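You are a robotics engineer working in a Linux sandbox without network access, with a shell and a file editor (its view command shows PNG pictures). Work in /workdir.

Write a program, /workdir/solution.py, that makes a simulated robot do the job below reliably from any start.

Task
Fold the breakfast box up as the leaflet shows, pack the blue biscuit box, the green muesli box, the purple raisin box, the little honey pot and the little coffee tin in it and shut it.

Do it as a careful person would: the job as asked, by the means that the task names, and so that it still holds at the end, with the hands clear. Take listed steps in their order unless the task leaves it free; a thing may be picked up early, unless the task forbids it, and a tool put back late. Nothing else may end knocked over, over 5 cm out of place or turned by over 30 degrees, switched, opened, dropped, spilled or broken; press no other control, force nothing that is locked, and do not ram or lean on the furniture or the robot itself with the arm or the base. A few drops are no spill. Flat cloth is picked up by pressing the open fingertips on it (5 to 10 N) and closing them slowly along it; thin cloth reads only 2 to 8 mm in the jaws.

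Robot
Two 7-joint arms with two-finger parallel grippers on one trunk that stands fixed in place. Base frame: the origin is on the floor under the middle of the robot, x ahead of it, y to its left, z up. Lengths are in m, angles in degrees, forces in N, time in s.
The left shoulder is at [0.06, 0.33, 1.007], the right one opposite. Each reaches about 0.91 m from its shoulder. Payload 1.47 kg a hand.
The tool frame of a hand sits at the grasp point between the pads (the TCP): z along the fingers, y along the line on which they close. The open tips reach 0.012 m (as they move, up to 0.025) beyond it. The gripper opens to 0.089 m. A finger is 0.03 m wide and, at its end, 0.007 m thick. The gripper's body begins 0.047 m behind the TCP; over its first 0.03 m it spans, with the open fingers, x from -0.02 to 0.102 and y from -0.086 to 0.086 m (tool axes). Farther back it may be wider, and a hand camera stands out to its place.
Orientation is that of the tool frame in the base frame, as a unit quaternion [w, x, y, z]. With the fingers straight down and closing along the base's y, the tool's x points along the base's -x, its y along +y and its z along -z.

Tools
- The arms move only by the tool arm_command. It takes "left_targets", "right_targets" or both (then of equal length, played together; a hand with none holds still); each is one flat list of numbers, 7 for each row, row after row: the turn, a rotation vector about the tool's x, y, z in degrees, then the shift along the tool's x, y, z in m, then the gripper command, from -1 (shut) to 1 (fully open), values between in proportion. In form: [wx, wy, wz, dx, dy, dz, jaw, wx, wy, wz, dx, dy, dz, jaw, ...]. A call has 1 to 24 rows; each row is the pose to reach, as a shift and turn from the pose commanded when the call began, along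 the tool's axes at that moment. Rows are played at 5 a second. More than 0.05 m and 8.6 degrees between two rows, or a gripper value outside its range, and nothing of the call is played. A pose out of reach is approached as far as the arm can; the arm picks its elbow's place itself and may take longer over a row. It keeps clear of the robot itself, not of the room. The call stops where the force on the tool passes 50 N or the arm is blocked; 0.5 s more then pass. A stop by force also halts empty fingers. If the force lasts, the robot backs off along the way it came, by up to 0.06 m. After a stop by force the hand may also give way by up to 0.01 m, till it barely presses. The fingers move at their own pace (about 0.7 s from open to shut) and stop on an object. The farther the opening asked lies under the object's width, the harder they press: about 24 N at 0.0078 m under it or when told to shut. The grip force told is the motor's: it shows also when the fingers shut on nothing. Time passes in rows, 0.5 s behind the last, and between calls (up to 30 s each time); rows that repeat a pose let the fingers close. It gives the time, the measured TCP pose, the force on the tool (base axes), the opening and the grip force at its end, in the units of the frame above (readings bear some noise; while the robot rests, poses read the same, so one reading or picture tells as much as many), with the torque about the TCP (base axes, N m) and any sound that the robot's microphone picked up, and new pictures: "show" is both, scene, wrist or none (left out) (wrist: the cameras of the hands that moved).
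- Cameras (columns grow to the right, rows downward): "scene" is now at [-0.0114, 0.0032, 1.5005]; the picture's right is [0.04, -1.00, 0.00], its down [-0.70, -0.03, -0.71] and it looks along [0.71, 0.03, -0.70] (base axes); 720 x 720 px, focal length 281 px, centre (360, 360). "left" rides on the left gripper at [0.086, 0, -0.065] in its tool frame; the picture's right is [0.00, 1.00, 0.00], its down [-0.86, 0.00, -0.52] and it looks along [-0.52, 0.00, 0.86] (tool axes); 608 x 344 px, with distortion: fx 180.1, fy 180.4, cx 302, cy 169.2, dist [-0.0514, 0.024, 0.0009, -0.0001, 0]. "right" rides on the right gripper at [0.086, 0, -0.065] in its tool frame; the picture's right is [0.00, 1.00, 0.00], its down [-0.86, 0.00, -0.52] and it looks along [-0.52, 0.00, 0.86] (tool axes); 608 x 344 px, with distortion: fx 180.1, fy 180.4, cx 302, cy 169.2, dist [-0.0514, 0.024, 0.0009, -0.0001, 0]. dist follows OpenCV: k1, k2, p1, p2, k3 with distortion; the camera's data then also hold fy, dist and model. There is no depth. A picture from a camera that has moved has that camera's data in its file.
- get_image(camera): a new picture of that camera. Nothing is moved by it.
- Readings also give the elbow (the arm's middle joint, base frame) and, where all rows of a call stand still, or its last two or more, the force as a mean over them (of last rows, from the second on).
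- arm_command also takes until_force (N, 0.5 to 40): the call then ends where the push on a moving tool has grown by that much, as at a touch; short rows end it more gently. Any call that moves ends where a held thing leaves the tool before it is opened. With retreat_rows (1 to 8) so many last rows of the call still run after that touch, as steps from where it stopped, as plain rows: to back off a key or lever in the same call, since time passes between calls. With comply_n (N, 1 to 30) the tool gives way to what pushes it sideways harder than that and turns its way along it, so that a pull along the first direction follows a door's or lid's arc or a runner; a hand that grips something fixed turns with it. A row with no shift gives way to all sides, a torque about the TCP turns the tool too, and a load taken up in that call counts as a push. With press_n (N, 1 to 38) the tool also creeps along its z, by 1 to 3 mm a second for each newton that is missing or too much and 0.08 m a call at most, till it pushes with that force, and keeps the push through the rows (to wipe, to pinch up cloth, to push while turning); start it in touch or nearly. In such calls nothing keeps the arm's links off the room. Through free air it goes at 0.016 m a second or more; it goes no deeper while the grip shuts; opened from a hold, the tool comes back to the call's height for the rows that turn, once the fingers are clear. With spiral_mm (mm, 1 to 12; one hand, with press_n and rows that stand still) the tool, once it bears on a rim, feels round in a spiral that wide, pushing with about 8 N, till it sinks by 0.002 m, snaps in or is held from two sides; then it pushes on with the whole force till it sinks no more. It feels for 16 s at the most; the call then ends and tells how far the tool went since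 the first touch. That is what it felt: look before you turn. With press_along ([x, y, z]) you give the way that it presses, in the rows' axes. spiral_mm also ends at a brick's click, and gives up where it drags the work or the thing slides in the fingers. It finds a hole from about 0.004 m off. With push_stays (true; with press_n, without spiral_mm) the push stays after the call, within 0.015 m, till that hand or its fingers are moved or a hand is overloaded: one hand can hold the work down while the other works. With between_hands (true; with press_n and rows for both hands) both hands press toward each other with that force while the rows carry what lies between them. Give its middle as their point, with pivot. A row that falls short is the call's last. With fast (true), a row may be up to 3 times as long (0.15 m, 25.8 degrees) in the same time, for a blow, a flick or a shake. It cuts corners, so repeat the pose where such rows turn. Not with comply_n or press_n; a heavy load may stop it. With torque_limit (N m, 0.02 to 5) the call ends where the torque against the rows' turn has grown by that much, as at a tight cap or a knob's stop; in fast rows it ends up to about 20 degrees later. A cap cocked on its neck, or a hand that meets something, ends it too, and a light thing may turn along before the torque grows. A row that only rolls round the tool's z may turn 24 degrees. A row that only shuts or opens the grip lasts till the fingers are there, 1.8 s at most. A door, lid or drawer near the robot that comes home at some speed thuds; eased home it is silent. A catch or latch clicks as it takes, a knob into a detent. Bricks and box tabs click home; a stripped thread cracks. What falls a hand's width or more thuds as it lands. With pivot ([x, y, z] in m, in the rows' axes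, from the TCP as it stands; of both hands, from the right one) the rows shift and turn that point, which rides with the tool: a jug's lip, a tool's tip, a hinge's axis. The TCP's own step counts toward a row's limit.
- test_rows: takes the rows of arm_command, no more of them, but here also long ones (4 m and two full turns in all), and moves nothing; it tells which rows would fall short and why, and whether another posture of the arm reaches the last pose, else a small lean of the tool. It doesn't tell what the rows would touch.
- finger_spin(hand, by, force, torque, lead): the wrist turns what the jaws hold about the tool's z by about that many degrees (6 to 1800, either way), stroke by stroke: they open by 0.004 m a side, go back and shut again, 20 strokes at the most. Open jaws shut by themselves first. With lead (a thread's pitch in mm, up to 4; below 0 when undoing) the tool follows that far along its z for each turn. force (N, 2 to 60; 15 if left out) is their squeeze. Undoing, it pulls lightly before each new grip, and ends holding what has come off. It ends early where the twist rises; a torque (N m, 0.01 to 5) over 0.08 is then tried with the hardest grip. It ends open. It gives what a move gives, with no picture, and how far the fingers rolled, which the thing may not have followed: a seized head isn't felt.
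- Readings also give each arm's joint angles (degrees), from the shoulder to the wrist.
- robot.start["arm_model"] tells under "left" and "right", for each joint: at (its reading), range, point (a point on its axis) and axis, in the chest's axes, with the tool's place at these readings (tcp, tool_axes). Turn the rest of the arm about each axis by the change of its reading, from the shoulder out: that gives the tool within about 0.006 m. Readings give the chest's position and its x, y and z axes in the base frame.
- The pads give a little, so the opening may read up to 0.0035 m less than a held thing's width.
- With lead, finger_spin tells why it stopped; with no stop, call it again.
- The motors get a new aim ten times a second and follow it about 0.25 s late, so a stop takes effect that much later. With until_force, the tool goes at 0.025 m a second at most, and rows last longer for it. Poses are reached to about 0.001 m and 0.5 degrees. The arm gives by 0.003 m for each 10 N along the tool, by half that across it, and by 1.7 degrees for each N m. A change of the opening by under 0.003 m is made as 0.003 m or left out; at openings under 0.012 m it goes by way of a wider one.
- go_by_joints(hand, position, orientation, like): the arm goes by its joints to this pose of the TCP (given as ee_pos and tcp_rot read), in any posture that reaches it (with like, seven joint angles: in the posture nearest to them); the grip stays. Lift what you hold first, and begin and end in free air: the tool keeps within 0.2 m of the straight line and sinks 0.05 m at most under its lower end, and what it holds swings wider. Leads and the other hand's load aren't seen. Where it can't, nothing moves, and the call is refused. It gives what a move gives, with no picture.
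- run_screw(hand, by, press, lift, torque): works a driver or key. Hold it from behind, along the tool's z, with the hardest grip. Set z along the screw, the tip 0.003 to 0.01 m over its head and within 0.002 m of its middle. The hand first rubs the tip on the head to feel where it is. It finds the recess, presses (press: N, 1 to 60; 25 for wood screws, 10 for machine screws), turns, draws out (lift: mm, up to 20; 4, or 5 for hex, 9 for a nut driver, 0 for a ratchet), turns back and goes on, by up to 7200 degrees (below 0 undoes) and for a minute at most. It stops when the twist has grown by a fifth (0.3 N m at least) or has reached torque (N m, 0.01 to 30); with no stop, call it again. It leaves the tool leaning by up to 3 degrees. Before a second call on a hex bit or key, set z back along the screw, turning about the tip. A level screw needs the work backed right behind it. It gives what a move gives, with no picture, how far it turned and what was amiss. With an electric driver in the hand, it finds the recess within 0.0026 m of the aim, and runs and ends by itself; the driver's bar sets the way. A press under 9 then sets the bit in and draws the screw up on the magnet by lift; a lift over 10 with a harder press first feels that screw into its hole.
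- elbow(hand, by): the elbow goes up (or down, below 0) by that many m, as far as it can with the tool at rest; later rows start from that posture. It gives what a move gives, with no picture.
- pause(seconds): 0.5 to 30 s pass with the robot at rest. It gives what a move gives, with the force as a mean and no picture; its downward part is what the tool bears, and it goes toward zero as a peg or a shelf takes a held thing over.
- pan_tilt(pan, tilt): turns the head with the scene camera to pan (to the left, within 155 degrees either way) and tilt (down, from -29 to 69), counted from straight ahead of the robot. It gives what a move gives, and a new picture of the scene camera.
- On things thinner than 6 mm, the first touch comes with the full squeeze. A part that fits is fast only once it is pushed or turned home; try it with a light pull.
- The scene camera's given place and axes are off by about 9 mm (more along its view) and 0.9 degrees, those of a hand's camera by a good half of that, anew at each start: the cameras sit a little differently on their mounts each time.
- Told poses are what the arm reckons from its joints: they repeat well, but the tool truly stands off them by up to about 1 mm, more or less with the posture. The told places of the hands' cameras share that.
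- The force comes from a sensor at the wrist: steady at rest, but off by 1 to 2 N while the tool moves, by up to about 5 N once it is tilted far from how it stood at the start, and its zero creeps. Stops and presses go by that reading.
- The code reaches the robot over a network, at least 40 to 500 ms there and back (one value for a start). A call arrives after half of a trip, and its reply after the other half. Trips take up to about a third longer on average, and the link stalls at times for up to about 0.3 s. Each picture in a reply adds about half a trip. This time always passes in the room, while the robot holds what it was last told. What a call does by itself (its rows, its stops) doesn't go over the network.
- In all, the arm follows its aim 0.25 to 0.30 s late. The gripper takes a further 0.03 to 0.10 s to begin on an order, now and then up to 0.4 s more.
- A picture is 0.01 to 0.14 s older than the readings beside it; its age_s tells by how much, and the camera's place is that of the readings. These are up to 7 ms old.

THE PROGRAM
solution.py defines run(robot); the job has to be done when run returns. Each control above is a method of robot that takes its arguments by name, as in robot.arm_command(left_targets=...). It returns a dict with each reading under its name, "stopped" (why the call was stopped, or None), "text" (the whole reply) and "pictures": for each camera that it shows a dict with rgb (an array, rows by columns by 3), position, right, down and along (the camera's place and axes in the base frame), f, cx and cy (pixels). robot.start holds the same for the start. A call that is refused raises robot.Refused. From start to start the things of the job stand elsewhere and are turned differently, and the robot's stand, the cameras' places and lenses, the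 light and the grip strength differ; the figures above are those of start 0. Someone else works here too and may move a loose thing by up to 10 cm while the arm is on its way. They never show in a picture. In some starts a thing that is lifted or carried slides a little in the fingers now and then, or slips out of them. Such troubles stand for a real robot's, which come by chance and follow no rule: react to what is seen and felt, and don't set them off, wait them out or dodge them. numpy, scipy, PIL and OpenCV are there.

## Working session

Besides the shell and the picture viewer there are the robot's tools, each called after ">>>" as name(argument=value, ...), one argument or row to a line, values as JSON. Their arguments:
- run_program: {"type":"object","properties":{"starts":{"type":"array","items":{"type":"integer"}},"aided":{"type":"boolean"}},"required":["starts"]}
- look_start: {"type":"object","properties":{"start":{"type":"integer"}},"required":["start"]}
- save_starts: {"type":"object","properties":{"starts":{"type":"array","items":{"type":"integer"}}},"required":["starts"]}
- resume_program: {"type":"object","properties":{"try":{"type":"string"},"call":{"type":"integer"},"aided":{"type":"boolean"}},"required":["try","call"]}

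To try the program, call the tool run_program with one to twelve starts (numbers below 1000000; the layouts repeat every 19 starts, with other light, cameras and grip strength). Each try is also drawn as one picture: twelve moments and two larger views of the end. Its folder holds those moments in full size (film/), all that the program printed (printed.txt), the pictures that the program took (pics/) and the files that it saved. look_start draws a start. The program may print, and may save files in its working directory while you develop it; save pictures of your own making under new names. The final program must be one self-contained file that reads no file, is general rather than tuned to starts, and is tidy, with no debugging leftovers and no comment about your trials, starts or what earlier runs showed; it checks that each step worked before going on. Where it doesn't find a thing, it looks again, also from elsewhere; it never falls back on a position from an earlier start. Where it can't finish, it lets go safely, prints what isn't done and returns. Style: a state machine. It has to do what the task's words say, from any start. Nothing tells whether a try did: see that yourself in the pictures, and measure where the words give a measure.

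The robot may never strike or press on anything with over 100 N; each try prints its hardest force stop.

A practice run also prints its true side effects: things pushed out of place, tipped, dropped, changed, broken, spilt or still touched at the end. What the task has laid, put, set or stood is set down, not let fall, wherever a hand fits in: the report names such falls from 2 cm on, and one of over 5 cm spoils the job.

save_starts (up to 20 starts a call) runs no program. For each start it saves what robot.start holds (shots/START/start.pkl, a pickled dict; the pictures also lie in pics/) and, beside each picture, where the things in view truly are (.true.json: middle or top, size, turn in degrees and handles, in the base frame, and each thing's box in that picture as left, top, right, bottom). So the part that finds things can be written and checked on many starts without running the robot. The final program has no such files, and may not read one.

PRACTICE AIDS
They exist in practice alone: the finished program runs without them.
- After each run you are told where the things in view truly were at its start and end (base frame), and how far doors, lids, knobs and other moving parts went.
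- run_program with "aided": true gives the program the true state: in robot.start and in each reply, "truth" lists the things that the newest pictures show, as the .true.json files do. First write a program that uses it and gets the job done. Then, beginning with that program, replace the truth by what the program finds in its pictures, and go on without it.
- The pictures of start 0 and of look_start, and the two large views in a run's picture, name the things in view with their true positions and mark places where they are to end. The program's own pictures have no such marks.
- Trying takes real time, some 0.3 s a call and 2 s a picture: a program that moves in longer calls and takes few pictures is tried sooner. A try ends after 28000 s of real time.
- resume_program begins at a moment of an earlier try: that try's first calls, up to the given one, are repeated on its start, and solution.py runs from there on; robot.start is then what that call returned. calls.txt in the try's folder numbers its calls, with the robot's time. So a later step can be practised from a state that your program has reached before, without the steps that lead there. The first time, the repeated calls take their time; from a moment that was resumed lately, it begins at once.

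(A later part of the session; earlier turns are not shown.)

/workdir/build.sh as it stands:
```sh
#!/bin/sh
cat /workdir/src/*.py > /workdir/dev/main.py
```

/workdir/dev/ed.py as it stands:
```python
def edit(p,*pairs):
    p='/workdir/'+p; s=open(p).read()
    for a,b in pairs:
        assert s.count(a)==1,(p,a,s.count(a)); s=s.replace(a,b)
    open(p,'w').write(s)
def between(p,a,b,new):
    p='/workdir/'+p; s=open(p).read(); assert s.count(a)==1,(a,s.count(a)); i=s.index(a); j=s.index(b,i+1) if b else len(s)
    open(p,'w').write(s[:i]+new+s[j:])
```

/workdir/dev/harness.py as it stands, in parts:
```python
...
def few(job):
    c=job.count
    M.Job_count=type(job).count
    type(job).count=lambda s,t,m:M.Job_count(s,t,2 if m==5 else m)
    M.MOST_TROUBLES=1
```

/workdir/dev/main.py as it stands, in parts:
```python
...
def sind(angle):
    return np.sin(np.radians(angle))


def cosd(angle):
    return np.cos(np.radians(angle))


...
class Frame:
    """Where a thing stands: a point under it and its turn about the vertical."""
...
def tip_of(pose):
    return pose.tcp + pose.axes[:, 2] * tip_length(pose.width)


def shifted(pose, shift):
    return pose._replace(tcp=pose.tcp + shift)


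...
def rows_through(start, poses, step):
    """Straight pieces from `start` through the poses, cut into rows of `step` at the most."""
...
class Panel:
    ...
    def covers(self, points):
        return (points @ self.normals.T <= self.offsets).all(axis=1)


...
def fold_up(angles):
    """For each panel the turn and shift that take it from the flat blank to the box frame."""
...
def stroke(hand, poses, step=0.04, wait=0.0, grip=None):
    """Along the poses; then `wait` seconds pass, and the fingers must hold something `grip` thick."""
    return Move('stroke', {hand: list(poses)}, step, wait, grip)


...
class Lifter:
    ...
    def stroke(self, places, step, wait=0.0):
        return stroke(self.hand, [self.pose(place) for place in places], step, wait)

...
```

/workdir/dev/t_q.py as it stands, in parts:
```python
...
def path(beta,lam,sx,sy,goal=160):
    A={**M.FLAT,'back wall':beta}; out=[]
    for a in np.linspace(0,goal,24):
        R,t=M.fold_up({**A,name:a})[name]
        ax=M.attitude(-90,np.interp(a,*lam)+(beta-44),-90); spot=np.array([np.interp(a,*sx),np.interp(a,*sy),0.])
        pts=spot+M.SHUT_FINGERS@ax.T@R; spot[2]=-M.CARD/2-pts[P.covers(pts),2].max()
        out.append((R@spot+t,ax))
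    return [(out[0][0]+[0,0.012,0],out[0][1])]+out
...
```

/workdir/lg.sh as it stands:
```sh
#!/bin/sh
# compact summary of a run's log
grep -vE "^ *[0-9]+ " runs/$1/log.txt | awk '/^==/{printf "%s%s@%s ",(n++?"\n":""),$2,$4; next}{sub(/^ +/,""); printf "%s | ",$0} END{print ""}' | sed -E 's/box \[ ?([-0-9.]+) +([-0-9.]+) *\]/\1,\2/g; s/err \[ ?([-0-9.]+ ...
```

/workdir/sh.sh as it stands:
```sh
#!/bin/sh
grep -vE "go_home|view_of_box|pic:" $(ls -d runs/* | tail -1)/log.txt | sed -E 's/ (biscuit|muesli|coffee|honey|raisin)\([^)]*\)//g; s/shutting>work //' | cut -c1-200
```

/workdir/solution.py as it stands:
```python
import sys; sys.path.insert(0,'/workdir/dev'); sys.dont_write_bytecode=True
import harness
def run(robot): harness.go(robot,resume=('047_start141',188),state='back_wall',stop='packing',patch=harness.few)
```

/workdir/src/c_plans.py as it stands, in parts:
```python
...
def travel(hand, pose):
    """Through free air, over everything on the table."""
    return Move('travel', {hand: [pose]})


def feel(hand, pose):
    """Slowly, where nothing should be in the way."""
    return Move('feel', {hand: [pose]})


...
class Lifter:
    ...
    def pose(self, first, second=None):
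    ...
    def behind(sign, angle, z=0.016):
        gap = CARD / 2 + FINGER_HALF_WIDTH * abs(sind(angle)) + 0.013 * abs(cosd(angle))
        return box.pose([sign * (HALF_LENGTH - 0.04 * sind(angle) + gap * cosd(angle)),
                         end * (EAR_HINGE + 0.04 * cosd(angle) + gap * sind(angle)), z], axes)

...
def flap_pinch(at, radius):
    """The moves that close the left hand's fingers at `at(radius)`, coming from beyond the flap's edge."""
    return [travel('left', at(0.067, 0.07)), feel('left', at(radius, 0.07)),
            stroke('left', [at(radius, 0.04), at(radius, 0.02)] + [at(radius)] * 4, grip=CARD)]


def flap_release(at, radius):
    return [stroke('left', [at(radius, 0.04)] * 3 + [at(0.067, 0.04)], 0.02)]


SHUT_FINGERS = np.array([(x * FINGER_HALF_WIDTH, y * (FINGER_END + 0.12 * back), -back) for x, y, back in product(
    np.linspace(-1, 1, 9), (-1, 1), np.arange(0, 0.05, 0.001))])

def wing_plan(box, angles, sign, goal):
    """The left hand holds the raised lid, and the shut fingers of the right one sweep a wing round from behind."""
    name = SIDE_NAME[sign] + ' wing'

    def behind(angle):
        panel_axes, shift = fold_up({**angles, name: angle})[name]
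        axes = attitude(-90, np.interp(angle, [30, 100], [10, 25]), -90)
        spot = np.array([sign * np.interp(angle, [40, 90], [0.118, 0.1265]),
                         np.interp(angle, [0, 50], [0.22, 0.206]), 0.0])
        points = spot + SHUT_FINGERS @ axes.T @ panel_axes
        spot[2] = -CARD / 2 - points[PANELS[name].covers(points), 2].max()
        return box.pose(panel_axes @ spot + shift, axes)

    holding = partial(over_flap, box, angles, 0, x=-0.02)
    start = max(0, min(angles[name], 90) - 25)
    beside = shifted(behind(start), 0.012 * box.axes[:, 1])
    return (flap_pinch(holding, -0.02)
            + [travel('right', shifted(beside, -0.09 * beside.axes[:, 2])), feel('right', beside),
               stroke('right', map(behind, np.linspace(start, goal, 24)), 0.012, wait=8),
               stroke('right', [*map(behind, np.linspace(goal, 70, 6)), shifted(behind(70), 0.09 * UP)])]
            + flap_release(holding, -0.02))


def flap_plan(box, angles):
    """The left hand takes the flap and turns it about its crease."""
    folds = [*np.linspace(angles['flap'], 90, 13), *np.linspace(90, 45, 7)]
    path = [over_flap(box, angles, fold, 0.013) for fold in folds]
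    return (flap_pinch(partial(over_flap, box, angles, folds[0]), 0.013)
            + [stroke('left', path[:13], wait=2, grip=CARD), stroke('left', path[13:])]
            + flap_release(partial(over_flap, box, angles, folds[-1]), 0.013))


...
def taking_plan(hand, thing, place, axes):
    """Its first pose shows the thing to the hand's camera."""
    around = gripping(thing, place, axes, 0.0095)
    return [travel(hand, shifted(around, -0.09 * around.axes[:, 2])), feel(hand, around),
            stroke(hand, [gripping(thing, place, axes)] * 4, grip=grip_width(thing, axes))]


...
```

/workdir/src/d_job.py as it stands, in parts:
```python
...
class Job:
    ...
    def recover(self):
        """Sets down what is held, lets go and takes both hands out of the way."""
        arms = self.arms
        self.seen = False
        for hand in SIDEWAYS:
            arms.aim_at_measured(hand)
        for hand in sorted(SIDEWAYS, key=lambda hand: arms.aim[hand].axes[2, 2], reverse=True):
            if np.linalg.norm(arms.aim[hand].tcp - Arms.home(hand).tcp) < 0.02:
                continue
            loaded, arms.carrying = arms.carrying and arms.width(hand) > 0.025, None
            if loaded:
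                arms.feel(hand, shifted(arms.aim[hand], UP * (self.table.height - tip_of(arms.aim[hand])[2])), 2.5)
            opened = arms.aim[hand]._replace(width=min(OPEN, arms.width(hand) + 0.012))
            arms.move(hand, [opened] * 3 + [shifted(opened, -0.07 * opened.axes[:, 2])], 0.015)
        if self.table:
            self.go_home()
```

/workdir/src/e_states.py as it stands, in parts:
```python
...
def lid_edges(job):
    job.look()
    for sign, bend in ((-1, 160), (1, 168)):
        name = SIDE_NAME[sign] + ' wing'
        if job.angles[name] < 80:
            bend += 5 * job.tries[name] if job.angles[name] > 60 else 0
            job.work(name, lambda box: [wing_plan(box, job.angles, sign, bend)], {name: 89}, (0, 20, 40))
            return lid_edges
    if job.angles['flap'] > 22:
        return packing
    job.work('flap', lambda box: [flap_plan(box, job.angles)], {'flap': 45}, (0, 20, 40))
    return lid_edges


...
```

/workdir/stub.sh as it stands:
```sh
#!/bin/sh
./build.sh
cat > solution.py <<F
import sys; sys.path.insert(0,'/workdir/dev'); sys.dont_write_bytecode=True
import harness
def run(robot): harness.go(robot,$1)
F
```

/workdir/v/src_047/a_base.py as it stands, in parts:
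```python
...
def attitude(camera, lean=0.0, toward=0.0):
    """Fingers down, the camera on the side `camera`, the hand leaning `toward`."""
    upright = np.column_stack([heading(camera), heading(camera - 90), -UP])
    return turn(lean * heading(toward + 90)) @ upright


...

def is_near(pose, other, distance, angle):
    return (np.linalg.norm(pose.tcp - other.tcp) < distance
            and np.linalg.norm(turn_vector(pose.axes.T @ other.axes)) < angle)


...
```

>>> resume_program(
  try="047_start141",
  call=188,
  aided=true,
)

```text
start 141: the program ran to its end; ended at 615 s after 25 calls; force stops 0; side effects: none; picture: runs/050_start141/film.png
truly, at the start (base frame, m): breakfast box middle [0.571, -0.028, 0.741], turned -63.0 degrees; blue biscuit box middle [0.518, 0.386, 0.75], turned -123.0 degrees; breakfast box inside top [0.572, -0.027, 0.743], turned -63.0 degrees; green muesli box middle [0.585, -0.259, 0.75], turned 7.0 degrees; purple raisin box middle [0.668, 0.274, 0.749], turned 178.0 degrees; little honey pot middle [0.595, -0.393, 0.75], turned 48.0 degrees; little coffee tin middle [0.471, 0.196, 0.75], turned -46.0 degrees; breakfast box left side middle [0.513, 0.085, 0.741], turned to 0.0 degrees (shut 90.0, open 0.0); breakfast box left front ear middle [0.431, 0.043, 0.741], turned to -0.0 degrees (shut 90.0, open 0.0); breakfast box inner wall middle [0.439, -0.095, 0.741], turned to -0.0 degrees (shut 90.0, open 0.0); breakfast box right front ear middle [0.545, -0.182, 0.741], turned to -0.0 degrees (shut 90.0, open 0.0); breakfast box wall top middle [0.464, -0.082, 0.741], turned to -0.0 degrees (shut 90.0, open 0.0); breakfast box front wall middle [0.489, -0.069, 0.741], turned to -0.0 degrees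 (shut 90.0, open 0.0); breakfast box left back ear middle [0.595, 0.126, 0.741], turned to 0.0 degrees (shut 90.0, open 0.0); breakfast box right side middle [0.628, -0.141, 0.741], turned to 0.0 degrees (shut 90.0, open 0.0); breakfast box left lid wing middle [0.68, 0.157, 0.741], turned to 0.0 degrees (shut 90.0, open 0.0)
truly, at the end (base frame, m): breakfast box middle [0.507, -0.102, 0.741], turned 0.0 degrees; blue biscuit box middle [0.518, 0.386, 0.75], turned -123.0 degrees; breakfast box inside top [0.507, -0.101, 0.743], turned 0.0 degrees; green muesli box middle [0.721, -0.388, 0.75], turned 46.0 degrees; purple raisin box middle [0.668, 0.274, 0.749], turned 178.0 degrees; little honey pot middle [0.595, -0.393, 0.75], turned 48.0 degrees; little coffee tin middle [0.63, 0.389, 0.75], turned -46.0 degrees; breakfast box left front ear middle [0.434, -0.165, 0.767], turned to 89.6 degrees (shut 90.0, open 0.0); breakfast box wall top middle [0.507, -0.166, 0.792], turned to 88.7 degrees (shut 90.0, open 0.0); breakfast box front wall middle [0.507, -0.169, 0.767], turned to 89.4 degrees (shut 90.0, open 0.0); breakfast box lid flap middle [0.508, 0.108, 0.872], turned to -0.4 degrees (shut 90.0, open 0.0); breakfast box inner wall middle [0.507, -0.162, 0.767], turned to 90.4 degrees (shut 90.0, open 0.0); breakfast box left side middle [0.406, -0.102, 0.767], turned to 89.6 degrees (shut 90.0, open 0.0); breakfast box left lid wing middle [0.392, 0.05, 0.819], turned to 0.3 degrees (shut 90.0, open 0.0)
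truly, parts that move: breakfast box left side turns from 90 (shut) to 0 (open) degrees: 0 at the start, 0 to 89.6 on the way, 89.6 at the end; breakfast box left front ear turns from 90 (shut) to 0 (open) degrees: -0 at the start, -0 to 90 on the way, 89.6 at the end; breakfast box inner wall turns from 90 (shut) to 0 (open) degrees: -0 at the start, -0 to 90.6 on the way, 90.4 at the end; breakfast box right front ear turns from 90 (shut) to 0 (open) degrees: -0 at the start, -0 to -0 on the way, -0 at the end; breakfast box wall top turns from 90 (shut) to 0 (open) degrees: -0 at the start, -0 to 90.2 on the way, 88.7 at the end; breakfast box front wall turns from 90 (shut) to 0 (open) degrees: -0 at the start, -0 to 90.5 on the way, 89.4 at the end; breakfast box left back ear turns from 90 (shut) to 0 (open) degrees: 0 at the start, 0 to 90.2 on the way, 90.1 at the end; breakfast box right side turns from 90 (shut) to 0 (open) degrees: 0 at the start, 0 to 89.3 on the way, 89.2 at the end
```

```bash
cd /workdir; ./sh.sh
```

```text
189 work>travel r(-1,-64,74) F(0,0,0) w40 box(0,-1,1;0,0) FW=89 IW=89 lbE=90 lfE=90 lS=90 rS=89 WT=90
190 work>feel r(-2,-64,14) F(0,0,0) w40
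191 back_wall>work r(-1,-64,12) F(0,0,2) w10
192 work>travel l(0,309,94) F(1,-1,-1) w0
193 back_wall>work r(-1,-72,12) F(0,0,0) w10 box(0,-14,40;0,37)
194 work>feel l(0,127,98) F(1,-1,-1) w0
195 back_wall>work r(-1,-65,12) F(0,-1,4) w10 box(0,-1,2;0,1) BW=53 LID=7
196 back_wall>work l(0,56,115) F(1,2,0) w0 BW=90
197 work>pause l(0,57,115) F(1,2,-1) w0 r(-1,-65,12) F(0,-2,4) w9
198 back_wall>work l(0,310,94) F(1,0,-1) w0 BW=43
199 back_wall>work r(-1,-64,82) F(0,0,0) w34 box(0,-2,-0;0,0)
== back_wall at 199 t=569 real=112 cpu=1
   box [ 0.508 -0.102] 0.1 err [-0.3 -0.5] 0.1 BW=43/42
== lid_edges at 204 t=580 real=137 cpu=3
205 work>travel l(-20,241,164) F(1,0,0) w70 rbE=88
206 work>feel l(-20,178,105) F(1,0,0) w70
207 lid_edges>work l(-20,178,104) F(1,0,0) w3
208 work>travel r(-119,204,162) F(0,0,0) w0
209 work>feel r(-119,218,81) F(0,0,0) w0  ## stopped in row 23 (right hand): touch
Trouble in folding the lid's wings and flap: something is in the way of the right hand
210 recover l(-21,230,151) F(1,0,0) w15
211 recover r(-119,206,150) F(0,0,0) w12
Not done: folding the lid's wings and flap, packing the things, shutting the lid.
end t=615 real=207 cpu=3
```

```bash
cd /workdir; cat > /tmp/e6.py <<'EOF'
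import sys; sys.path.insert(0,'/workdir/dev')
from ed import *
edit('src/c_plans.py',
("np.interp(angle, [30, 100], [10, 25])","np.interp(angle, [30, 100], [9, 25])"),
("[0.118, 0.1265]","[0.122, 0.1265]"),("[0.22, 0.206]","[0.224, 0.206]"),
("    beside = shifted(behind(start), 0.012 * box.axes[:, 1])\n","    beside = shifted(behind(start), -0.012 * holding(0).axes[:, 2])\n"))
EOF
python3 /tmp/e6.py; ./stub.sh "resume=('050_start141',204),stop='packing',patch=harness.few"; python3 - <<'EOF'
import sys; sys.path.insert(0,'/workdir/dev'); sys.dont_write_bytecode=True
import numpy as np, main as M
box=M.Frame(0,0,0,0); A={**M.FLAT,'back wall':43.}
p=M.wing_plan(box,A,1,160); n=np.array([0,-M.sind(43),M.cosd(43)]); e=np.array([0,M.cosd(43),M.sind(43)])
for q in p[4].paths['right']+p[5].paths['right'][:10]:
    t=M.tip_of(q)-M.BACK_CREASE; print(np.round([t[0]*1000,t@e*1000,t@n*1000]))
EOF
```

```text
[122. 169. -34.]
[122. 157. -34.]
[126. 155. -33.]
[130. 152. -30.]
[134. 150. -28.]
[137. 147. -23.]
[140. 145. -18.]
[139. 142. -10.]
[135. 140.   1.]
[131. 139.   9.]
[126. 139.  16.]
```

>>> resume_program(
  try="050_start141",
  call=204,
  aided=true,
)

```text
start 141: the program ran to its end; ended at 809 s after 77 calls; force stops 0; side effects: none; picture: runs/051_start141/film.png
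truly, at the start (base frame, m): breakfast box middle [0.571, -0.028, 0.741], turned -63.0 degrees; blue biscuit box middle [0.518, 0.386, 0.75], turned -123.0 degrees; breakfast box inside top [0.572, -0.027, 0.743], turned -63.0 degrees; green muesli box middle [0.585, -0.259, 0.75], turned 7.0 degrees; purple raisin box middle [0.668, 0.274, 0.749], turned 178.0 degrees; little honey pot middle [0.595, -0.393, 0.75], turned 48.0 degrees; little coffee tin middle [0.471, 0.196, 0.75], turned -46.0 degrees; breakfast box left side middle [0.513, 0.085, 0.741], turned to 0.0 degrees (shut 90.0, open 0.0); breakfast box left front ear middle [0.431, 0.043, 0.741], turned to -0.0 degrees (shut 90.0, open 0.0); breakfast box inner wall middle [0.439, -0.095, 0.741], turned to -0.0 degrees (shut 90.0, open 0.0); breakfast box right front ear middle [0.545, -0.182, 0.741], turned to -0.0 degrees (shut 90.0, open 0.0); breakfast box wall top middle [0.464, -0.082, 0.741], turned to -0.0 degrees (shut 90.0, open 0.0); breakfast box front wall middle [0.489, -0.069, 0.741], turned to -0.0 degrees (shut 90.0, open 0.0); breakfast box left back ear middle [0.595, 0.126, 0.741], turned to 0.0 degrees (shut 90.0, open 0.0); breakfast box right side middle [0.628, -0.141, 0.741], turned to 0.0 degrees (shut 90.0, open 0.0); breakfast box left lid wing middle [0.68, 0.157, 0.741], turned to 0.0 degrees (shut 90.0, open 0.0)
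truly, at the end (base frame, m): breakfast box middle [0.502, -0.106, 0.741], turned 18.0 degrees; blue biscuit box middle [0.518, 0.386, 0.75], turned -123.0 degrees; breakfast box inside top [0.502, -0.105, 0.743], turned 18.0 degrees; green muesli box middle [0.721, -0.388, 0.75], turned 46.0 degrees; purple raisin box middle [0.668, 0.274, 0.749], turned 178.0 degrees; little honey pot middle [0.595, -0.393, 0.75], turned 48.0 degrees; little coffee tin middle [0.63, 0.389, 0.75], turned -46.0 degrees; breakfast box left front ear middle [0.453, -0.189, 0.767], turned to 89.6 degrees (shut 90.0, open 0.0); breakfast box left side middle [0.405, -0.137, 0.767], turned to 89.4 degrees (shut 90.0, open 0.0); breakfast box lid flap middle [0.442, 0.085, 0.874], turned to 45.3 degrees (shut 90.0, open 0.0); breakfast box wall top middle [0.522, -0.167, 0.792], turned to 88.0 degrees (shut 90.0, open 0.0); breakfast box front wall middle [0.523, -0.17, 0.767], turned to 89.4 degrees (shut 90.0, open 0.0); breakfast box inner wall middle [0.521, -0.163, 0.767], turned to 91.2 degrees (shut 90.0, open 0.0); breakfast box left back ear middle [0.413, -0.068, 0.767], turned to 89.6 degrees (shut 90.0, open 0.0); breakfast box lid middle [0.457, 0.038, 0.813], turned to 0.0 degrees (shut 90.0, open 0.0); breakfast box left lid wing middle [0.363, -0.001, 0.829], turned to 77.6 degrees (shut 90.0, open 0.0)
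truly, parts that move: breakfast box left side turns from 90 (shut) to 0 (open) degrees: 0 at the start, 0 to 89.6 on the way, 89.4 at the end; breakfast box left front ear turns from 90 (shut) to 0 (open) degrees: -0 at the start, -0 to 90 on the way, 89.6 at the end; breakfast box inner wall turns from 90 (shut) to 0 (open) degrees: -0 at the start, -0 to 91.7 on the way, 91.2 at the end; breakfast box right front ear turns from 90 (shut) to 0 (open) degrees: -0 at the start, -0 to -0 on the way, -0 at the end; breakfast box wall top turns from 90 (shut) to 0 (open) degrees: -0 at the start, -0 to 90.2 on the way, 88 at the end; breakfast box front wall turns from 90 (shut) to 0 (open) degrees: -0 at the start, -0 to 90.5 on the way, 89.4 at the end; breakfast box left back ear turns from 90 (shut) to 0 (open) degrees: 0 at the start, 0 to 90.2 on the way, 89.6 at the end; breakfast box right side turns from 90 (shut) to 0 (open) degrees: 0 at the start, 0 to 89.3 on the way, 89.1 at the end
```

```bash
cd /workdir; ./sh.sh
```

```text
205 work>travel l(-20,242,164) F(1,0,0) w70 box(0,0,-0;-0,0) BW=42 lbE=90 lS=90 rS=89 WT=89
206 work>feel l(-20,178,104) F(1,0,0) w70
207 lid_edges>work l(-20,178,104) F(1,0,0) w3
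208 work>travel r(-123,199,182) F(0,0,0) w0
209 work>feel r(-124,212,92) F(0,0,0) w0
210 lid_edges>work r(-77,152,110) F(-3,-1,1) w0 box(11,0,3;2,1) lfE=90 lW=145
211 lid_edges>work r(-74,155,108) F(-3,-1,1) w0 lW=153
212 work>pause l(-18,179,105) F(4,1,0) w3 r(-73,155,108) F(-2,-1,1) w0
213 lid_edges>work r(-122,153,202) F(0,0,0) w0 box(7,-2,3;2,1) lW=75
214 lid_edges>work l(-20,242,165) F(1,0,0) w40 box(7,-2,-0;2,0)
== lid_edges at 214 t=620 real=95 cpu=1
   box [ 0.515 -0.105] 2.5 err [-0.2 -0.5] 0.5 lW=77/75
220 work>travel l(-20,244,161) F(1,0,0) w70 rbE=88
221 work>feel l(-20,179,103) F(1,0,0) w70
222 lid_edges>work l(-20,180,103) F(1,0,0) w3
223 work>travel r(-134,153,194) F(0,0,0) w0
224 work>feel r(-135,174,106) F(0,0,0) w0
225 lid_edges>work r(-72,157,107) F(-2,-1,1) w0 lW=156
226 lid_edges>work r(-71,159,105) F(-2,-1,2) w0 lW=160
227 work>pause l(-20,180,103) F(2,2,0) w3 r(-71,159,105) F(-1,-2,2) w0
228 lid_edges>work r(-122,155,200) F(-1,0,0) w0 lW=78
229 lid_edges>work l(-20,245,161) F(1,0,0) w40
== lid_edges at 229 t=673 real=219 cpu=3
   box [ 0.515 -0.105] 2.5 err [ 0.2 -0.5] 0.5 lW=80/78
237 bring_box>travel l(-17,-67,73) F(0,0,0) w40 box(2,-6,-0;-18,0)
238 bring_box>travel l(-17,-67,75) F(0,0,0) w40
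239 bring_box>feel l(-17,-67,31) F(0,0,0) w40
240 work>bring_box l(-16,-67,29) F(0,0,3) w10
241 work>bring_box l(0,-63,29) F(0,1,3) w10 box(-1,0,-0;0,0)
242 work>bring_box l(0,-63,98) F(0,0,0) w34
== lid_edges at 242 t=705 real=266 cpu=6
   box [ 0.511 -0.101] 20.1 err [ 0.6 -1.2] 0.1
251 work>travel l(-20,248,158) F(0,0,1) w70
252 work>feel l(-19,182,102) F(0,0,1) w70
253 lid_edges>work l(-20,182,101) F(0,0,1) w3
254 work>travel r(123,204,177) F(-1,0,0) w0
255 work>travel r(122,203,175) F(0,0,0) w0
256 work>feel r(122,218,86) F(0,0,0) w0
257 lid_edges>work r(75,155,110) F(2,0,2) w0 box(-12,-3,4;-2,1) BW=40 LID=2 rW=143
258 lid_edges>work r(70,161,104) F(2,-1,3) w0 rW=160
259 work>pause l(-20,182,101) F(-2,0,0) w3 r(69,162,103) F(2,0,2) w0 rW=164
260 lid_edges>work r(121,157,198) F(0,1,0) w0 box(-10,-2,3;-2,1) rW=97
261 lid_edges>work l(-20,248,159) F(0,0,1) w40 box(-10,-2,-0;-3,0)
== lid_edges at 261 t=762 real=406 cpu=9
   box [ 0.503 -0.106] 17.8 err [ 0.7 -0.3] 0.8 rW=93/97
268 work>travel l(1,251,155) F(1,0,1) w70
269 work>feel l(0,209,121) F(0,0,0) w70
270 lid_edges>work l(0,209,120) F(1,0,1) w3 LID=-0
271 lid_edges>work l(0,191,122) F(-1,1,0) w3 box(1,-0,1;0,0) LID=2 FL=89
272 work>pause l(0,191,122) F(0,1,0) w3 r(-289,-237,219) F(-1,0,0) w88
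273 lid_edges>work l(0,200,125) F(0,0,0) w3 box(-1,-0,1;0,0) LID=0 FL=45
274 lid_edges>work l(0,205,179) F(0,0,0) w40
== lid_edges at 274 t=795 real=472 cpu=11
   box [ 0.503 -0.107] 17.5 err [ 0.7 -0.8] -0.5 FL=45/45 rW=93/97
stopped
end t=809 real=486 cpu=14
```

```bash
cd /workdir; cat >> dev/harness.py <<'EOF'
def fine(job):
    few(job)
    wp=M.wing_plan
    def plan(*a):
        p=wp(*a); back=p[6].paths['right']
        return p[:6]+[M.stroke('right',[q]) for q in M.rows_through(back[0],back[1:-1],0.006)]+[M.stroke('right',[M.shifted(back[-2],z*M.UP)]) for z in (0.01,0.02,0.04,0.09)]+p[7:]
    M.wing_plan=plan
    w=type(job).work
    def work(s,*a,**k):
        w(s,*a,**k); raise Stop
    type(job).work=work
EOF
./stub.sh "resume=('050_start141',204),stop='packing',patch=harness.fine"
```

```text
(no output)
```

>>> resume_program(
  try="050_start141",
  call=204,
  aided=true,
)

```text
start 141: the program ran to its end; ended at 629 s after 24 calls; force stops 0; side effects: none; picture: runs/052_start141/film.png
truly, at the start (base frame, m): breakfast box middle [0.571, -0.028, 0.741], turned -63.0 degrees; blue biscuit box middle [0.518, 0.386, 0.75], turned -123.0 degrees; breakfast box inside top [0.572, -0.027, 0.743], turned -63.0 degrees; green muesli box middle [0.585, -0.259, 0.75], turned 7.0 degrees; purple raisin box middle [0.668, 0.274, 0.749], turned 178.0 degrees; little honey pot middle [0.595, -0.393, 0.75], turned 48.0 degrees; little coffee tin middle [0.471, 0.196, 0.75], turned -46.0 degrees; breakfast box left side middle [0.513, 0.085, 0.741], turned to 0.0 degrees (shut 90.0, open 0.0); breakfast box left front ear middle [0.431, 0.043, 0.741], turned to -0.0 degrees (shut 90.0, open 0.0); breakfast box inner wall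 middle [0.439, -0.095, 0.741], turned to -0.0 degrees (shut 90.0, open 0.0); breakfast box right front ear middle [0.545, -0.182, 0.741], turned to -0.0 degrees (shut 90.0, open 0.0); breakfast box wall top middle [0.464, -0.082, 0.741], turned to -0.0 degrees (shut 90.0, open 0.0); breakfast box front wall middle [0.489, -0.069, 0.741], turned to -0.0 degrees (shut 90.0, open 0.0); breakfast box left back ear middle [0.595, 0.126, 0.741], turned to 0.0 degrees (shut 90.0, open 0.0); breakfast box right side middle [0.628, -0.141, 0.741], turned to 0.0 degrees (shut 90.0, open 0.0); breakfast box left lid wing middle [0.68, 0.157, 0.741], turned to 0.0 degrees (shut 90.0, open 0.0)
truly, at the end (base frame, m): breakfast box middle [0.515, -0.103, 0.741], turned 2.0 degrees; blue biscuit box middle [0.518, 0.386, 0.75], turned -123.0 degrees; breakfast box inside top [0.515, -0.101, 0.743], turned 2.0 degrees; green muesli box middle [0.721, -0.388, 0.75], turned 46.0 degrees; little honey pot middle [0.595, -0.393, 0.75], turned 48.0 degrees; little coffee tin middle [0.63, 0.389, 0.75], turned -46.0 degrees; breakfast box lid flap middle [0.507, 0.107, 0.872], turned to 0.5 degrees (shut 90.0, open 0.0); breakfast box left lid wing middle [0.408, 0.032, 0.832], turned to 73.4 degrees (shut 90.0, open 0.0); breakfast box lid middle [0.509, 0.046, 0.816], turned to 0.4 degrees (shut 90.0, open 0.0); breakfast box right lid wing middle [0.625, 0.053, 0.819], turned to 0.1 degrees (shut 90.0, open 0.0); breakfast box left back ear middle [0.439, -0.043, 0.767], turned to 90.1 degrees (shut 90.0, open 0.0); breakfast box back wall middle [0.512, -0.018, 0.758], turned to 42.0 degrees (shut 90.0, open 0.0); breakfast box left side middle [0.414, -0.107, 0.767], turned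 to 89.5 degrees (shut 90.0, open 0.0); breakfast box right back ear middle [0.587, -0.036, 0.767], turned to 88.2 degrees (shut 90.0, open 0.0); breakfast box wall top middle [0.518, -0.166, 0.792], turned to 88.7 degrees (shut 90.0, open 0.0); breakfast box inner wall middle [0.518, -0.163, 0.767], turned to 90.5 degrees (shut 90.0, open 0.0)
truly, parts that move: breakfast box left side turns from 90 (shut) to 0 (open) degrees: 0 at the start, 0 to 89.6 on the way, 89.5 at the end; breakfast box left front ear turns from 90 (shut) to 0 (open) degrees: -0 at the start, -0 to -0 on the way, -0 at the end; breakfast box inner wall turns from 90 (shut) to 0 (open) degrees: -0 at the start, -0 to 90.5 on the way, 90.5 at the end; breakfast box right front ear turns from 90 (shut) to 0 (open) degrees: -0 at the start, -0 to -0 on the way, -0 at the end; breakfast box wall top turns from 90 (shut) to 0 (open) degrees: -0 at the start, -0 to 88.7 on the way, 88.7 at the end; breakfast box front wall turns from 90 (shut) to 0 (open) degrees: -0 at the start, -0 to 89.4 on the way, 89.4 at the end; breakfast box left back ear turns from 90 (shut) to 0 (open) degrees: 0 at the start, 0 to 90.2 on the way, 90.1 at the end; breakfast box right side turns from 90 (shut) to 0 (open) degrees: 0 at the start, 0 to 89.3 on the way, 89.2 at the end
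```

```bash
cd /workdir; ./sh.sh
```

```text
205 work>travel l(-20,242,164) F(1,0,0) w70 box(0,0,-0;-0,0) BW=42 lbE=90 lS=90 rS=89 WT=89
206 work>feel l(-20,177,105) F(1,0,0) w70
207 lid_edges>work l(-20,178,105) F(1,0,0) w3
208 work>travel r(-123,199,182) F(0,0,0) w0
209 work>feel r(-124,212,92) F(0,0,0) w0
210 lid_edges>work r(-76,152,111) F(-3,-1,1) w0 box(12,0,3;2,2) IW=90 lW=144
211 lid_edges>work r(-73,155,108) F(-3,-1,1) w0 lW=153
212 work>pause l(-18,179,105) F(4,1,0) w3 r(-73,155,108) F(-2,-1,1) w0
213 lid_edges>work r(-76,152,111) F(-1,-1,1) w0 box(9,-1,3;2,2) lW=146
214 lid_edges>work r(-79,150,115) F(-1,0,1) w0 lW=138
215 lid_edges>work r(-84,148,116) F(-1,0,1) w0 lW=129
216 lid_edges>work r(-88,147,118) F(-1,0,1) w0 lW=120
217 lid_edges>work r(-92,146,119) F(1,-2,1) w0 BW=41 lW=114 LID=2
218 lid_edges>work r(-97,145,119) F(0,-2,2) w0 lW=108
219 lid_edges>work r(-103,145,119) F(0,-4,3) w0 box(7,-2,4;1,2) lW=101
220 lid_edges>work r(-107,145,119) F(0,-5,4) w0 lW=94 LID=4
221 lid_edges>work r(-111,147,118) F(-1,-6,6) w0 box(7,-2,7;1,3) lW=88
222 lid_edges>work r(-117,149,116) F(-3,-8,8) w0 box(6,-1,10;-0,5) lW=81 LID=7
223 lid_edges>work r(-122,151,114) F(-4,-8,8) w0 box(7,-1,12;-0,6) lW=73
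224 lid_edges>work r(-124,153,122) F(-2,-2,3) w0 box(9,-2,4;1,2) lW=71 LID=2
225 lid_edges>work r(-122,154,131) F(0,0,0) w0 lW=73
226 lid_edges>work r(-122,153,151) F(0,0,0) w0
227 lid_edges>work r(-122,152,201) F(0,0,0) w0
228 lid_edges>work l(-20,241,164) F(1,0,0) w40 box(7,-1,-0;2,0) LID=0
stopped
end t=629 real=154 cpu=1
```

```bash
cd /workdir; cat > /tmp/e7.py <<'EOF'
import sys; sys.path.insert(0,'/workdir/dev')
from ed import *
between('src/c_plans.py','def wing_plan','def flap_plan','''def wing_plan(box, angles, sign, goal):
    """The left hand holds the raised lid, and the shut fingers of the right one sweep a wing round from behind.

    They leave the wing before it is upright again, as its edge would jam against them.
    """
    name = SIDE_NAME[sign] + ' wing'

    def behind(angle):
        panel_axes, shift = fold_up({**angles, name: angle})[name]
        axes = attitude(-90, np.interp(angle, [30, 100], [9, 25]), -90)
        spot = np.array([sign * np.interp(angle, [40, 90], [0.122, 0.1255]),
                         np.interp(angle, [0, 50], [0.224, 0.206]), 0.0])
        points = spot + SHUT_FINGERS @ axes.T @ panel_axes
        spot[2] = -CARD / 2 - points[PANELS[name].covers(points), 2].max()
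        return box.pose(panel_axes @ spot + shift, axes)

    holding = partial(over_flap, box, angles, 0, x=-0.02)
    start = max(0, min(angles[name], 90) - 30)
    beside = shifted(behind(start), -0.012 * holding(0).axes[:, 2])
    return (flap_pinch(holding, -0.02)
            + [travel('right', drawn_back(beside, 0.09)), feel('right', beside),
               stroke('right', map(behind, np.linspace(start, goal, 22)), 0.012, wait=8),
               stroke('right', [*map(behind, np.linspace(goal, 125, 5)), drawn_back(behind(125), 0.02)], 0.004),
               stroke('right', [drawn_back(behind(125), 0.09)])]
            + flap_release(holding, -0.02))


''')
edit('src/a_base.py',("def is_near(","def drawn_back(pose, distance):\n    return shifted(pose, -distance * pose.axes[:, 2])\n\n\ndef is_near("))
edit('src/c_plans.py',("shifted(around, -0.09 * around.axes[:, 2])","drawn_back(around, 0.09)"))
edit('src/d_job.py',("shifted(opened, -0.07 * opened.axes[:, 2])","drawn_back(opened, 0.07)"))
edit('src/e_states.py',("""    for sign, bend in ((-1, 160), (1, 168)):
        name = SIDE_NAME[sign] + ' wing'
        if job.angles[name] < 80:
            bend += 5 * job.tries[name] if job.angles[name] > 60 else 0
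""","""    for sign in (-1, 1):
        name = SIDE_NAME[sign] + ' wing'
        if job.angles[name] < 80:
            bend = 160 + (6 * job.tries[name] if job.angles[name] > 60 else 0)
"""))
EOF
python3 /tmp/e7.py; ./stub.sh "resume=('050_start141',204)"
```

```text
(no output)
```

>>> resume_program(
  try="050_start141",
  call=204,
  aided=true,
)

```text
start 141: the program ran to its end; ended at 1398 s after 311 calls; force stops 0; side effects: none; picture: runs/053_start141/film.png
truly, at the start (base frame, m): breakfast box middle [0.571, -0.028, 0.741], turned -63.0 degrees; blue biscuit box middle [0.518, 0.386, 0.75], turned -123.0 degrees; breakfast box inside top [0.572, -0.027, 0.743], turned -63.0 degrees; green muesli box middle [0.585, -0.259, 0.75], turned 7.0 degrees; purple raisin box middle [0.668, 0.274, 0.749], turned 178.0 degrees; little honey pot middle [0.595, -0.393, 0.75], turned 48.0 degrees; little coffee tin middle [0.471, 0.196, 0.75], turned -46.0 degrees; breakfast box left side middle [0.513, 0.085, 0.741], turned to 0.0 degrees (shut 90.0, open 0.0); breakfast box left front ear middle [0.431, 0.043, 0.741], turned to -0.0 degrees (shut 90.0, open 0.0); breakfast box inner wall middle [0.439, -0.095, 0.741], turned to -0.0 degrees (shut 90.0, open 0.0); breakfast box right front ear middle [0.545, -0.182, 0.741], turned to -0.0 degrees (shut 90.0, open 0.0); breakfast box wall top middle [0.464, -0.082, 0.741], turned to -0.0 degrees (shut 90.0, open 0.0); breakfast box front wall middle [0.489, -0.069, 0.741], turned to -0.0 degrees (shut 90.0, open 0.0); breakfast box left back ear middle [0.595, 0.126, 0.741], turned to 0.0 degrees (shut 90.0, open 0.0); breakfast box right side middle [0.628, -0.141, 0.741], turned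 to 0.0 degrees (shut 90.0, open 0.0); breakfast box left lid wing middle [0.68, 0.157, 0.741], turned to 0.0 degrees (shut 90.0, open 0.0)
truly, at the end (base frame, m): breakfast box middle [0.505, -0.069, 0.741], turned 29.0 degrees; blue biscuit box middle [0.673, -0.05, 0.75], turned -161.0 degrees; breakfast box inside top [0.504, -0.067, 0.743], turned 29.0 degrees; green muesli box middle [0.534, -0.022, 0.753], turned -151.0 degrees; purple raisin box middle [0.516, -0.089, 0.752], turned -151.0 degrees; little honey pot middle [0.573, -0.061, 0.753], turned 47.0 degrees; little coffee tin middle [0.463, -0.12, 0.753], turned -76.0 degrees; breakfast box lid flap middle [0.407, 0.11, 0.871], turned to 43.8 degrees (shut 90.0, open 0.0); breakfast box left side middle [0.415, -0.118, 0.767], turned to 89.4 degrees (shut 90.0, open 0.0); breakfast box lid middle [0.431, 0.066, 0.812], turned to -0.5 degrees (shut 90.0, open 0.0); breakfast box right lid wing middle [0.52, 0.104, 0.828], turned to 91.9 degrees (shut 90.0, open 0.0); breakfast box wall top middle [0.535, -0.124, 0.792], turned to 88.1 degrees (shut 90.0, open 0.0); breakfast box front wall middle [0.537, -0.127, 0.767], turned to 89.4 degrees (shut 90.0, open 0.0); breakfast box inner wall middle [0.533, -0.121, 0.767], turned to 91.1 degrees (shut 90.0, open 0.0); breakfast box left lid wing middle [0.351, 0.011, 0.828], turned to 91.2 degrees (shut 90.0, open 0.0); breakfast box left back ear middle [0.41, -0.048, 0.767], turned to 89.6 degrees (shut 90.0, open 0.0)
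truly, parts that move: breakfast box left side turns from 90 (shut) to 0 (open) degrees: 0 at the start, 0 to 89.6 on the way, 89.4 at the end; breakfast box left front ear turns from 90 (shut) to 0 (open) degrees: -0 at the start, -0 to -0 on the way, -0 at the end; breakfast box inner wall turns from 90 (shut) to 0 (open) degrees: -0 at the start, -0 to 91.5 on the way, 91.1 at the end; breakfast box right front ear turns from 90 (shut) to 0 (open) degrees: -0 at the start, -0 to -0 on the way, -0 at the end; breakfast box wall top turns from 90 (shut) to 0 (open) degrees: -0 at the start, -0 to 89.1 on the way, 88.1 at the end; breakfast box front wall turns from 90 (shut) to 0 (open) degrees: -0 at the start, -0 to 89.5 on the way, 89.4 at the end; breakfast box left back ear turns from 90 (shut) to 0 (open) degrees: 0 at the start, 0 to 90.2 on the way, 89.6 at the end; breakfast box right side turns from 90 (shut) to 0 (open) degrees: 0 at the start, 0 to 89.3 on the way, 89.1 at the end
```

```bash
cd /workdir; ./sh.sh | head -50; ./lg.sh $(ls runs | tail -1)
```

```text
205 work>travel l(-20,241,165) F(1,0,0) w70 box(0,0,-0;-0,0) BW=42 lbE=90 lS=90 rS=89 WT=89
206 work>feel l(-20,178,104) F(1,0,0) w70
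207 lid_edges>work l(-20,178,104) F(1,0,0) w3
208 work>travel r(-123,199,181) F(0,0,0) w0
209 work>feel r(-123,213,91) F(0,0,0) w0
210 lid_edges>work r(-75,155,108) F(-3,-1,1) w0 box(11,0,3;2,2) IW=90 lW=152
211 work>pause l(-18,179,105) F(4,1,0) w3 r(-74,155,108) F(-3,-1,1) w0 lW=154
212 lid_edges>work r(-89,139,135) F(0,0,0) w0 box(8,-1,3;2,1) lW=91
213 lid_edges>work r(-88,110,199) F(0,0,0) w0
214 lid_edges>work l(-20,242,164) F(1,0,0) w40 box(7,-1,-0;2,0)
== lid_edges at 214 t=620 real=72 cpu=1
   box [ 0.516 -0.103] 2.5 err [ 0.7 -0.2] 0.5 lW=91/91
221 bring_box>travel l(-16,-65,73) F(0,0,0) w40 box(3,-4,-0;-18,0) rbE=88
222 bring_box>travel l(-15,-64,75) F(0,0,0) w40
223 bring_box>feel l(-15,-65,31) F(0,0,0) w40
224 work>bring_box l(-14,-65,29) F(1,0,3) w10
225 work>bring_box l(0,-63,29) F(0,0,1) w10 box(-1,0,1;0,0)
226 work>bring_box l(0,-62,98) F(0,0,0) w34
== lid_edges at 226 t=650 real=142 cpu=3
   box [ 0.51  -0.101] 20.0 err [ 0.3 -1.1] 0.0
234 work>travel l(-20,246,162) F(1,0,1) w70
235 work>feel l(-20,180,104) F(1,0,1) w70
236 lid_edges>work l(-20,181,104) F(1,0,1) w3
237 work>travel r(123,201,179) F(0,1,0) w0
238 work>travel r(123,201,180) F(0,1,0) w0 ELBOW 28  ## right hand out of reach, approached as far as the arm can: row 1
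239 work>travel r(122,201,178) F(-1,0,0) w0
240 work>feel r(122,215,88) F(0,0,1) w0
241 lid_edges>work r(74,157,109) F(3,-1,2) w0 box(-12,-4,4;-2,2) BW=39 LID=2 rW=150
242 work>pause l(-21,180,103) F(-2,0,1) w3 r(72,159,108) F(2,-1,2) w0 rW=156
243 lid_edges>work r(87,143,133) F(0,0,0) w0 box(-9,-3,3;-2,2) rW=92
244 lid_edges>work r(87,113,197) F(0,0,0) w0
245 lid_edges>work l(-20,245,162) F(0,0,1) w40 box(-9,-2,-0;-2,0) BW=41 LID=0
== lid_edges at 245 t=708 real=291 cpu=5
   box [ 0.504 -0.107] 18.0 err [ 1.  -0.5] -0.0 rW=90/92
252 work>travel l(0,248,159) F(1,0,1) w70
253 work>feel l(0,207,124) F(1,0,1) w70
254 lid_edges>work l(0,207,124) F(1,0,0) w3
255 lid_edges>work l(0,190,125) F(0,1,1) w3 box(1,1,1;1,0) BW=39 LID=3 FL=89
256 work>pause l(0,189,125) F(0,1,1) w3 r(-290,-235,218) F(0,0,0) w89
257 lid_edges>work l(0,199,128) F(0,0,0) w3 box(-0,-0,1;0,0) LID=0 FL=45
258 lid_edges>work l(0,202,182) F(0,0,0) w40
== lid_edges at 258 t=740 real=367 cpu=8
   box [ 0.505 -0.108] 18.1 err [ 0.1 -0.7] 0.1 FL=45/45
== packing at 264 t=753 real=398 cpu=10
265 move_thing>travel l(165,466,104) F(0,0,0) w88
267 carry>travel l(165,466,104) F(0,0,0) w88
268 carry>feel l(165,467,14) F(0,0,0) w88
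269 move_thing>carry l(165,467,8) F(0,0,1) w70
270 move_thing>carry l(180,1,37) F(0,0,0) w70 box(-1,-1,-0;1,0) BW=41  ## left hand out of reach, approached as far as the arm can: row 23 (row 23: the arm is stretched; short by 0.006 m and 0.0 degre
271 move_thing>carry l(178,3,65) F(0,0,0) w70  ## left hand out of reach, approached as far as the arm can: row 2 (row 2: the arm is stretched; short by 0.01 m and 0.0 degrees)
lid_edges@214 0.516,-0.103 2.5 e(0.7,-0.2) 0.5 lW=91/91 | 
lid_edges@226 0.51,-0.101 20.0 e(0.3,-1.1) 0.0 | 
lid_edges@245 0.504,-0.107 18.0 e(1.,-0.5) -0.0 rW=90/92 | 
lid_edges@258 0.505,-0.108 18.1 e(0.1,-0.7) 0.1 FL=45/45 | 
packing@264 
packing@273 0.504,-0.069 28.8 e(0.3,-0.5) -0.2 | 
packing@295 0.505,-0.068 28.8 e(0.7,-0.4) -0.2 | 
packing@310 0.505,-0.069 28.7 e(0.2,0.2) -0.3 | 
packing@325 0.505,-0.069 28.8 e(0.3,0.2) -0.2 | 
packing@339 0.505,-0.069 28.8 e(0.3,0.5) -0.2 | Trouble in packing the things: the blue biscuit box is not where it was | 
packing@365 0.505,-0.069 28.8 e(0.5,0.1) -0.2 | 
packing@371 0.506,-0.069 28.8 e(0.6,0.1) -0.2 | Trouble in packing the things: the blue biscuit box is not where it was | 
packing@394 0.505,-0.069 28.8 e(0.4,0.1) -0.2 | 
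packing@401 0.505,-0.069 28.7 e(0.5,0.1) -0.3 | Trouble in packing the things: the blue biscuit box is not where it was | 
packing@426 0.505,-0.069 28.7 e(0.4,0.2) -0.3 | 
packing@432 0.505,-0.069 28.7 e(0.1,0.3) -0.3 | Trouble in packing the things: the blue biscuit box is not where it was | 
packing@455 0.506,-0.069 28.8 e(0.6,0.2) -0.2 | Trouble in packing the things: the blue biscuit box is not where it was | 
packing@479 0.505,-0.069 28.7 e(0.5,0.2) -0.3 | Trouble in packing the things: the blue biscuit box is not where it was | 
packing@501 0.505,-0.069 28.7 e(0.2,0.2) -0.3 | Trouble in packing the things: no headway with the blue biscuit box | Not done: packing the things, shutting the lid. | end t=1398 real=1462 cpu=62 | 
```

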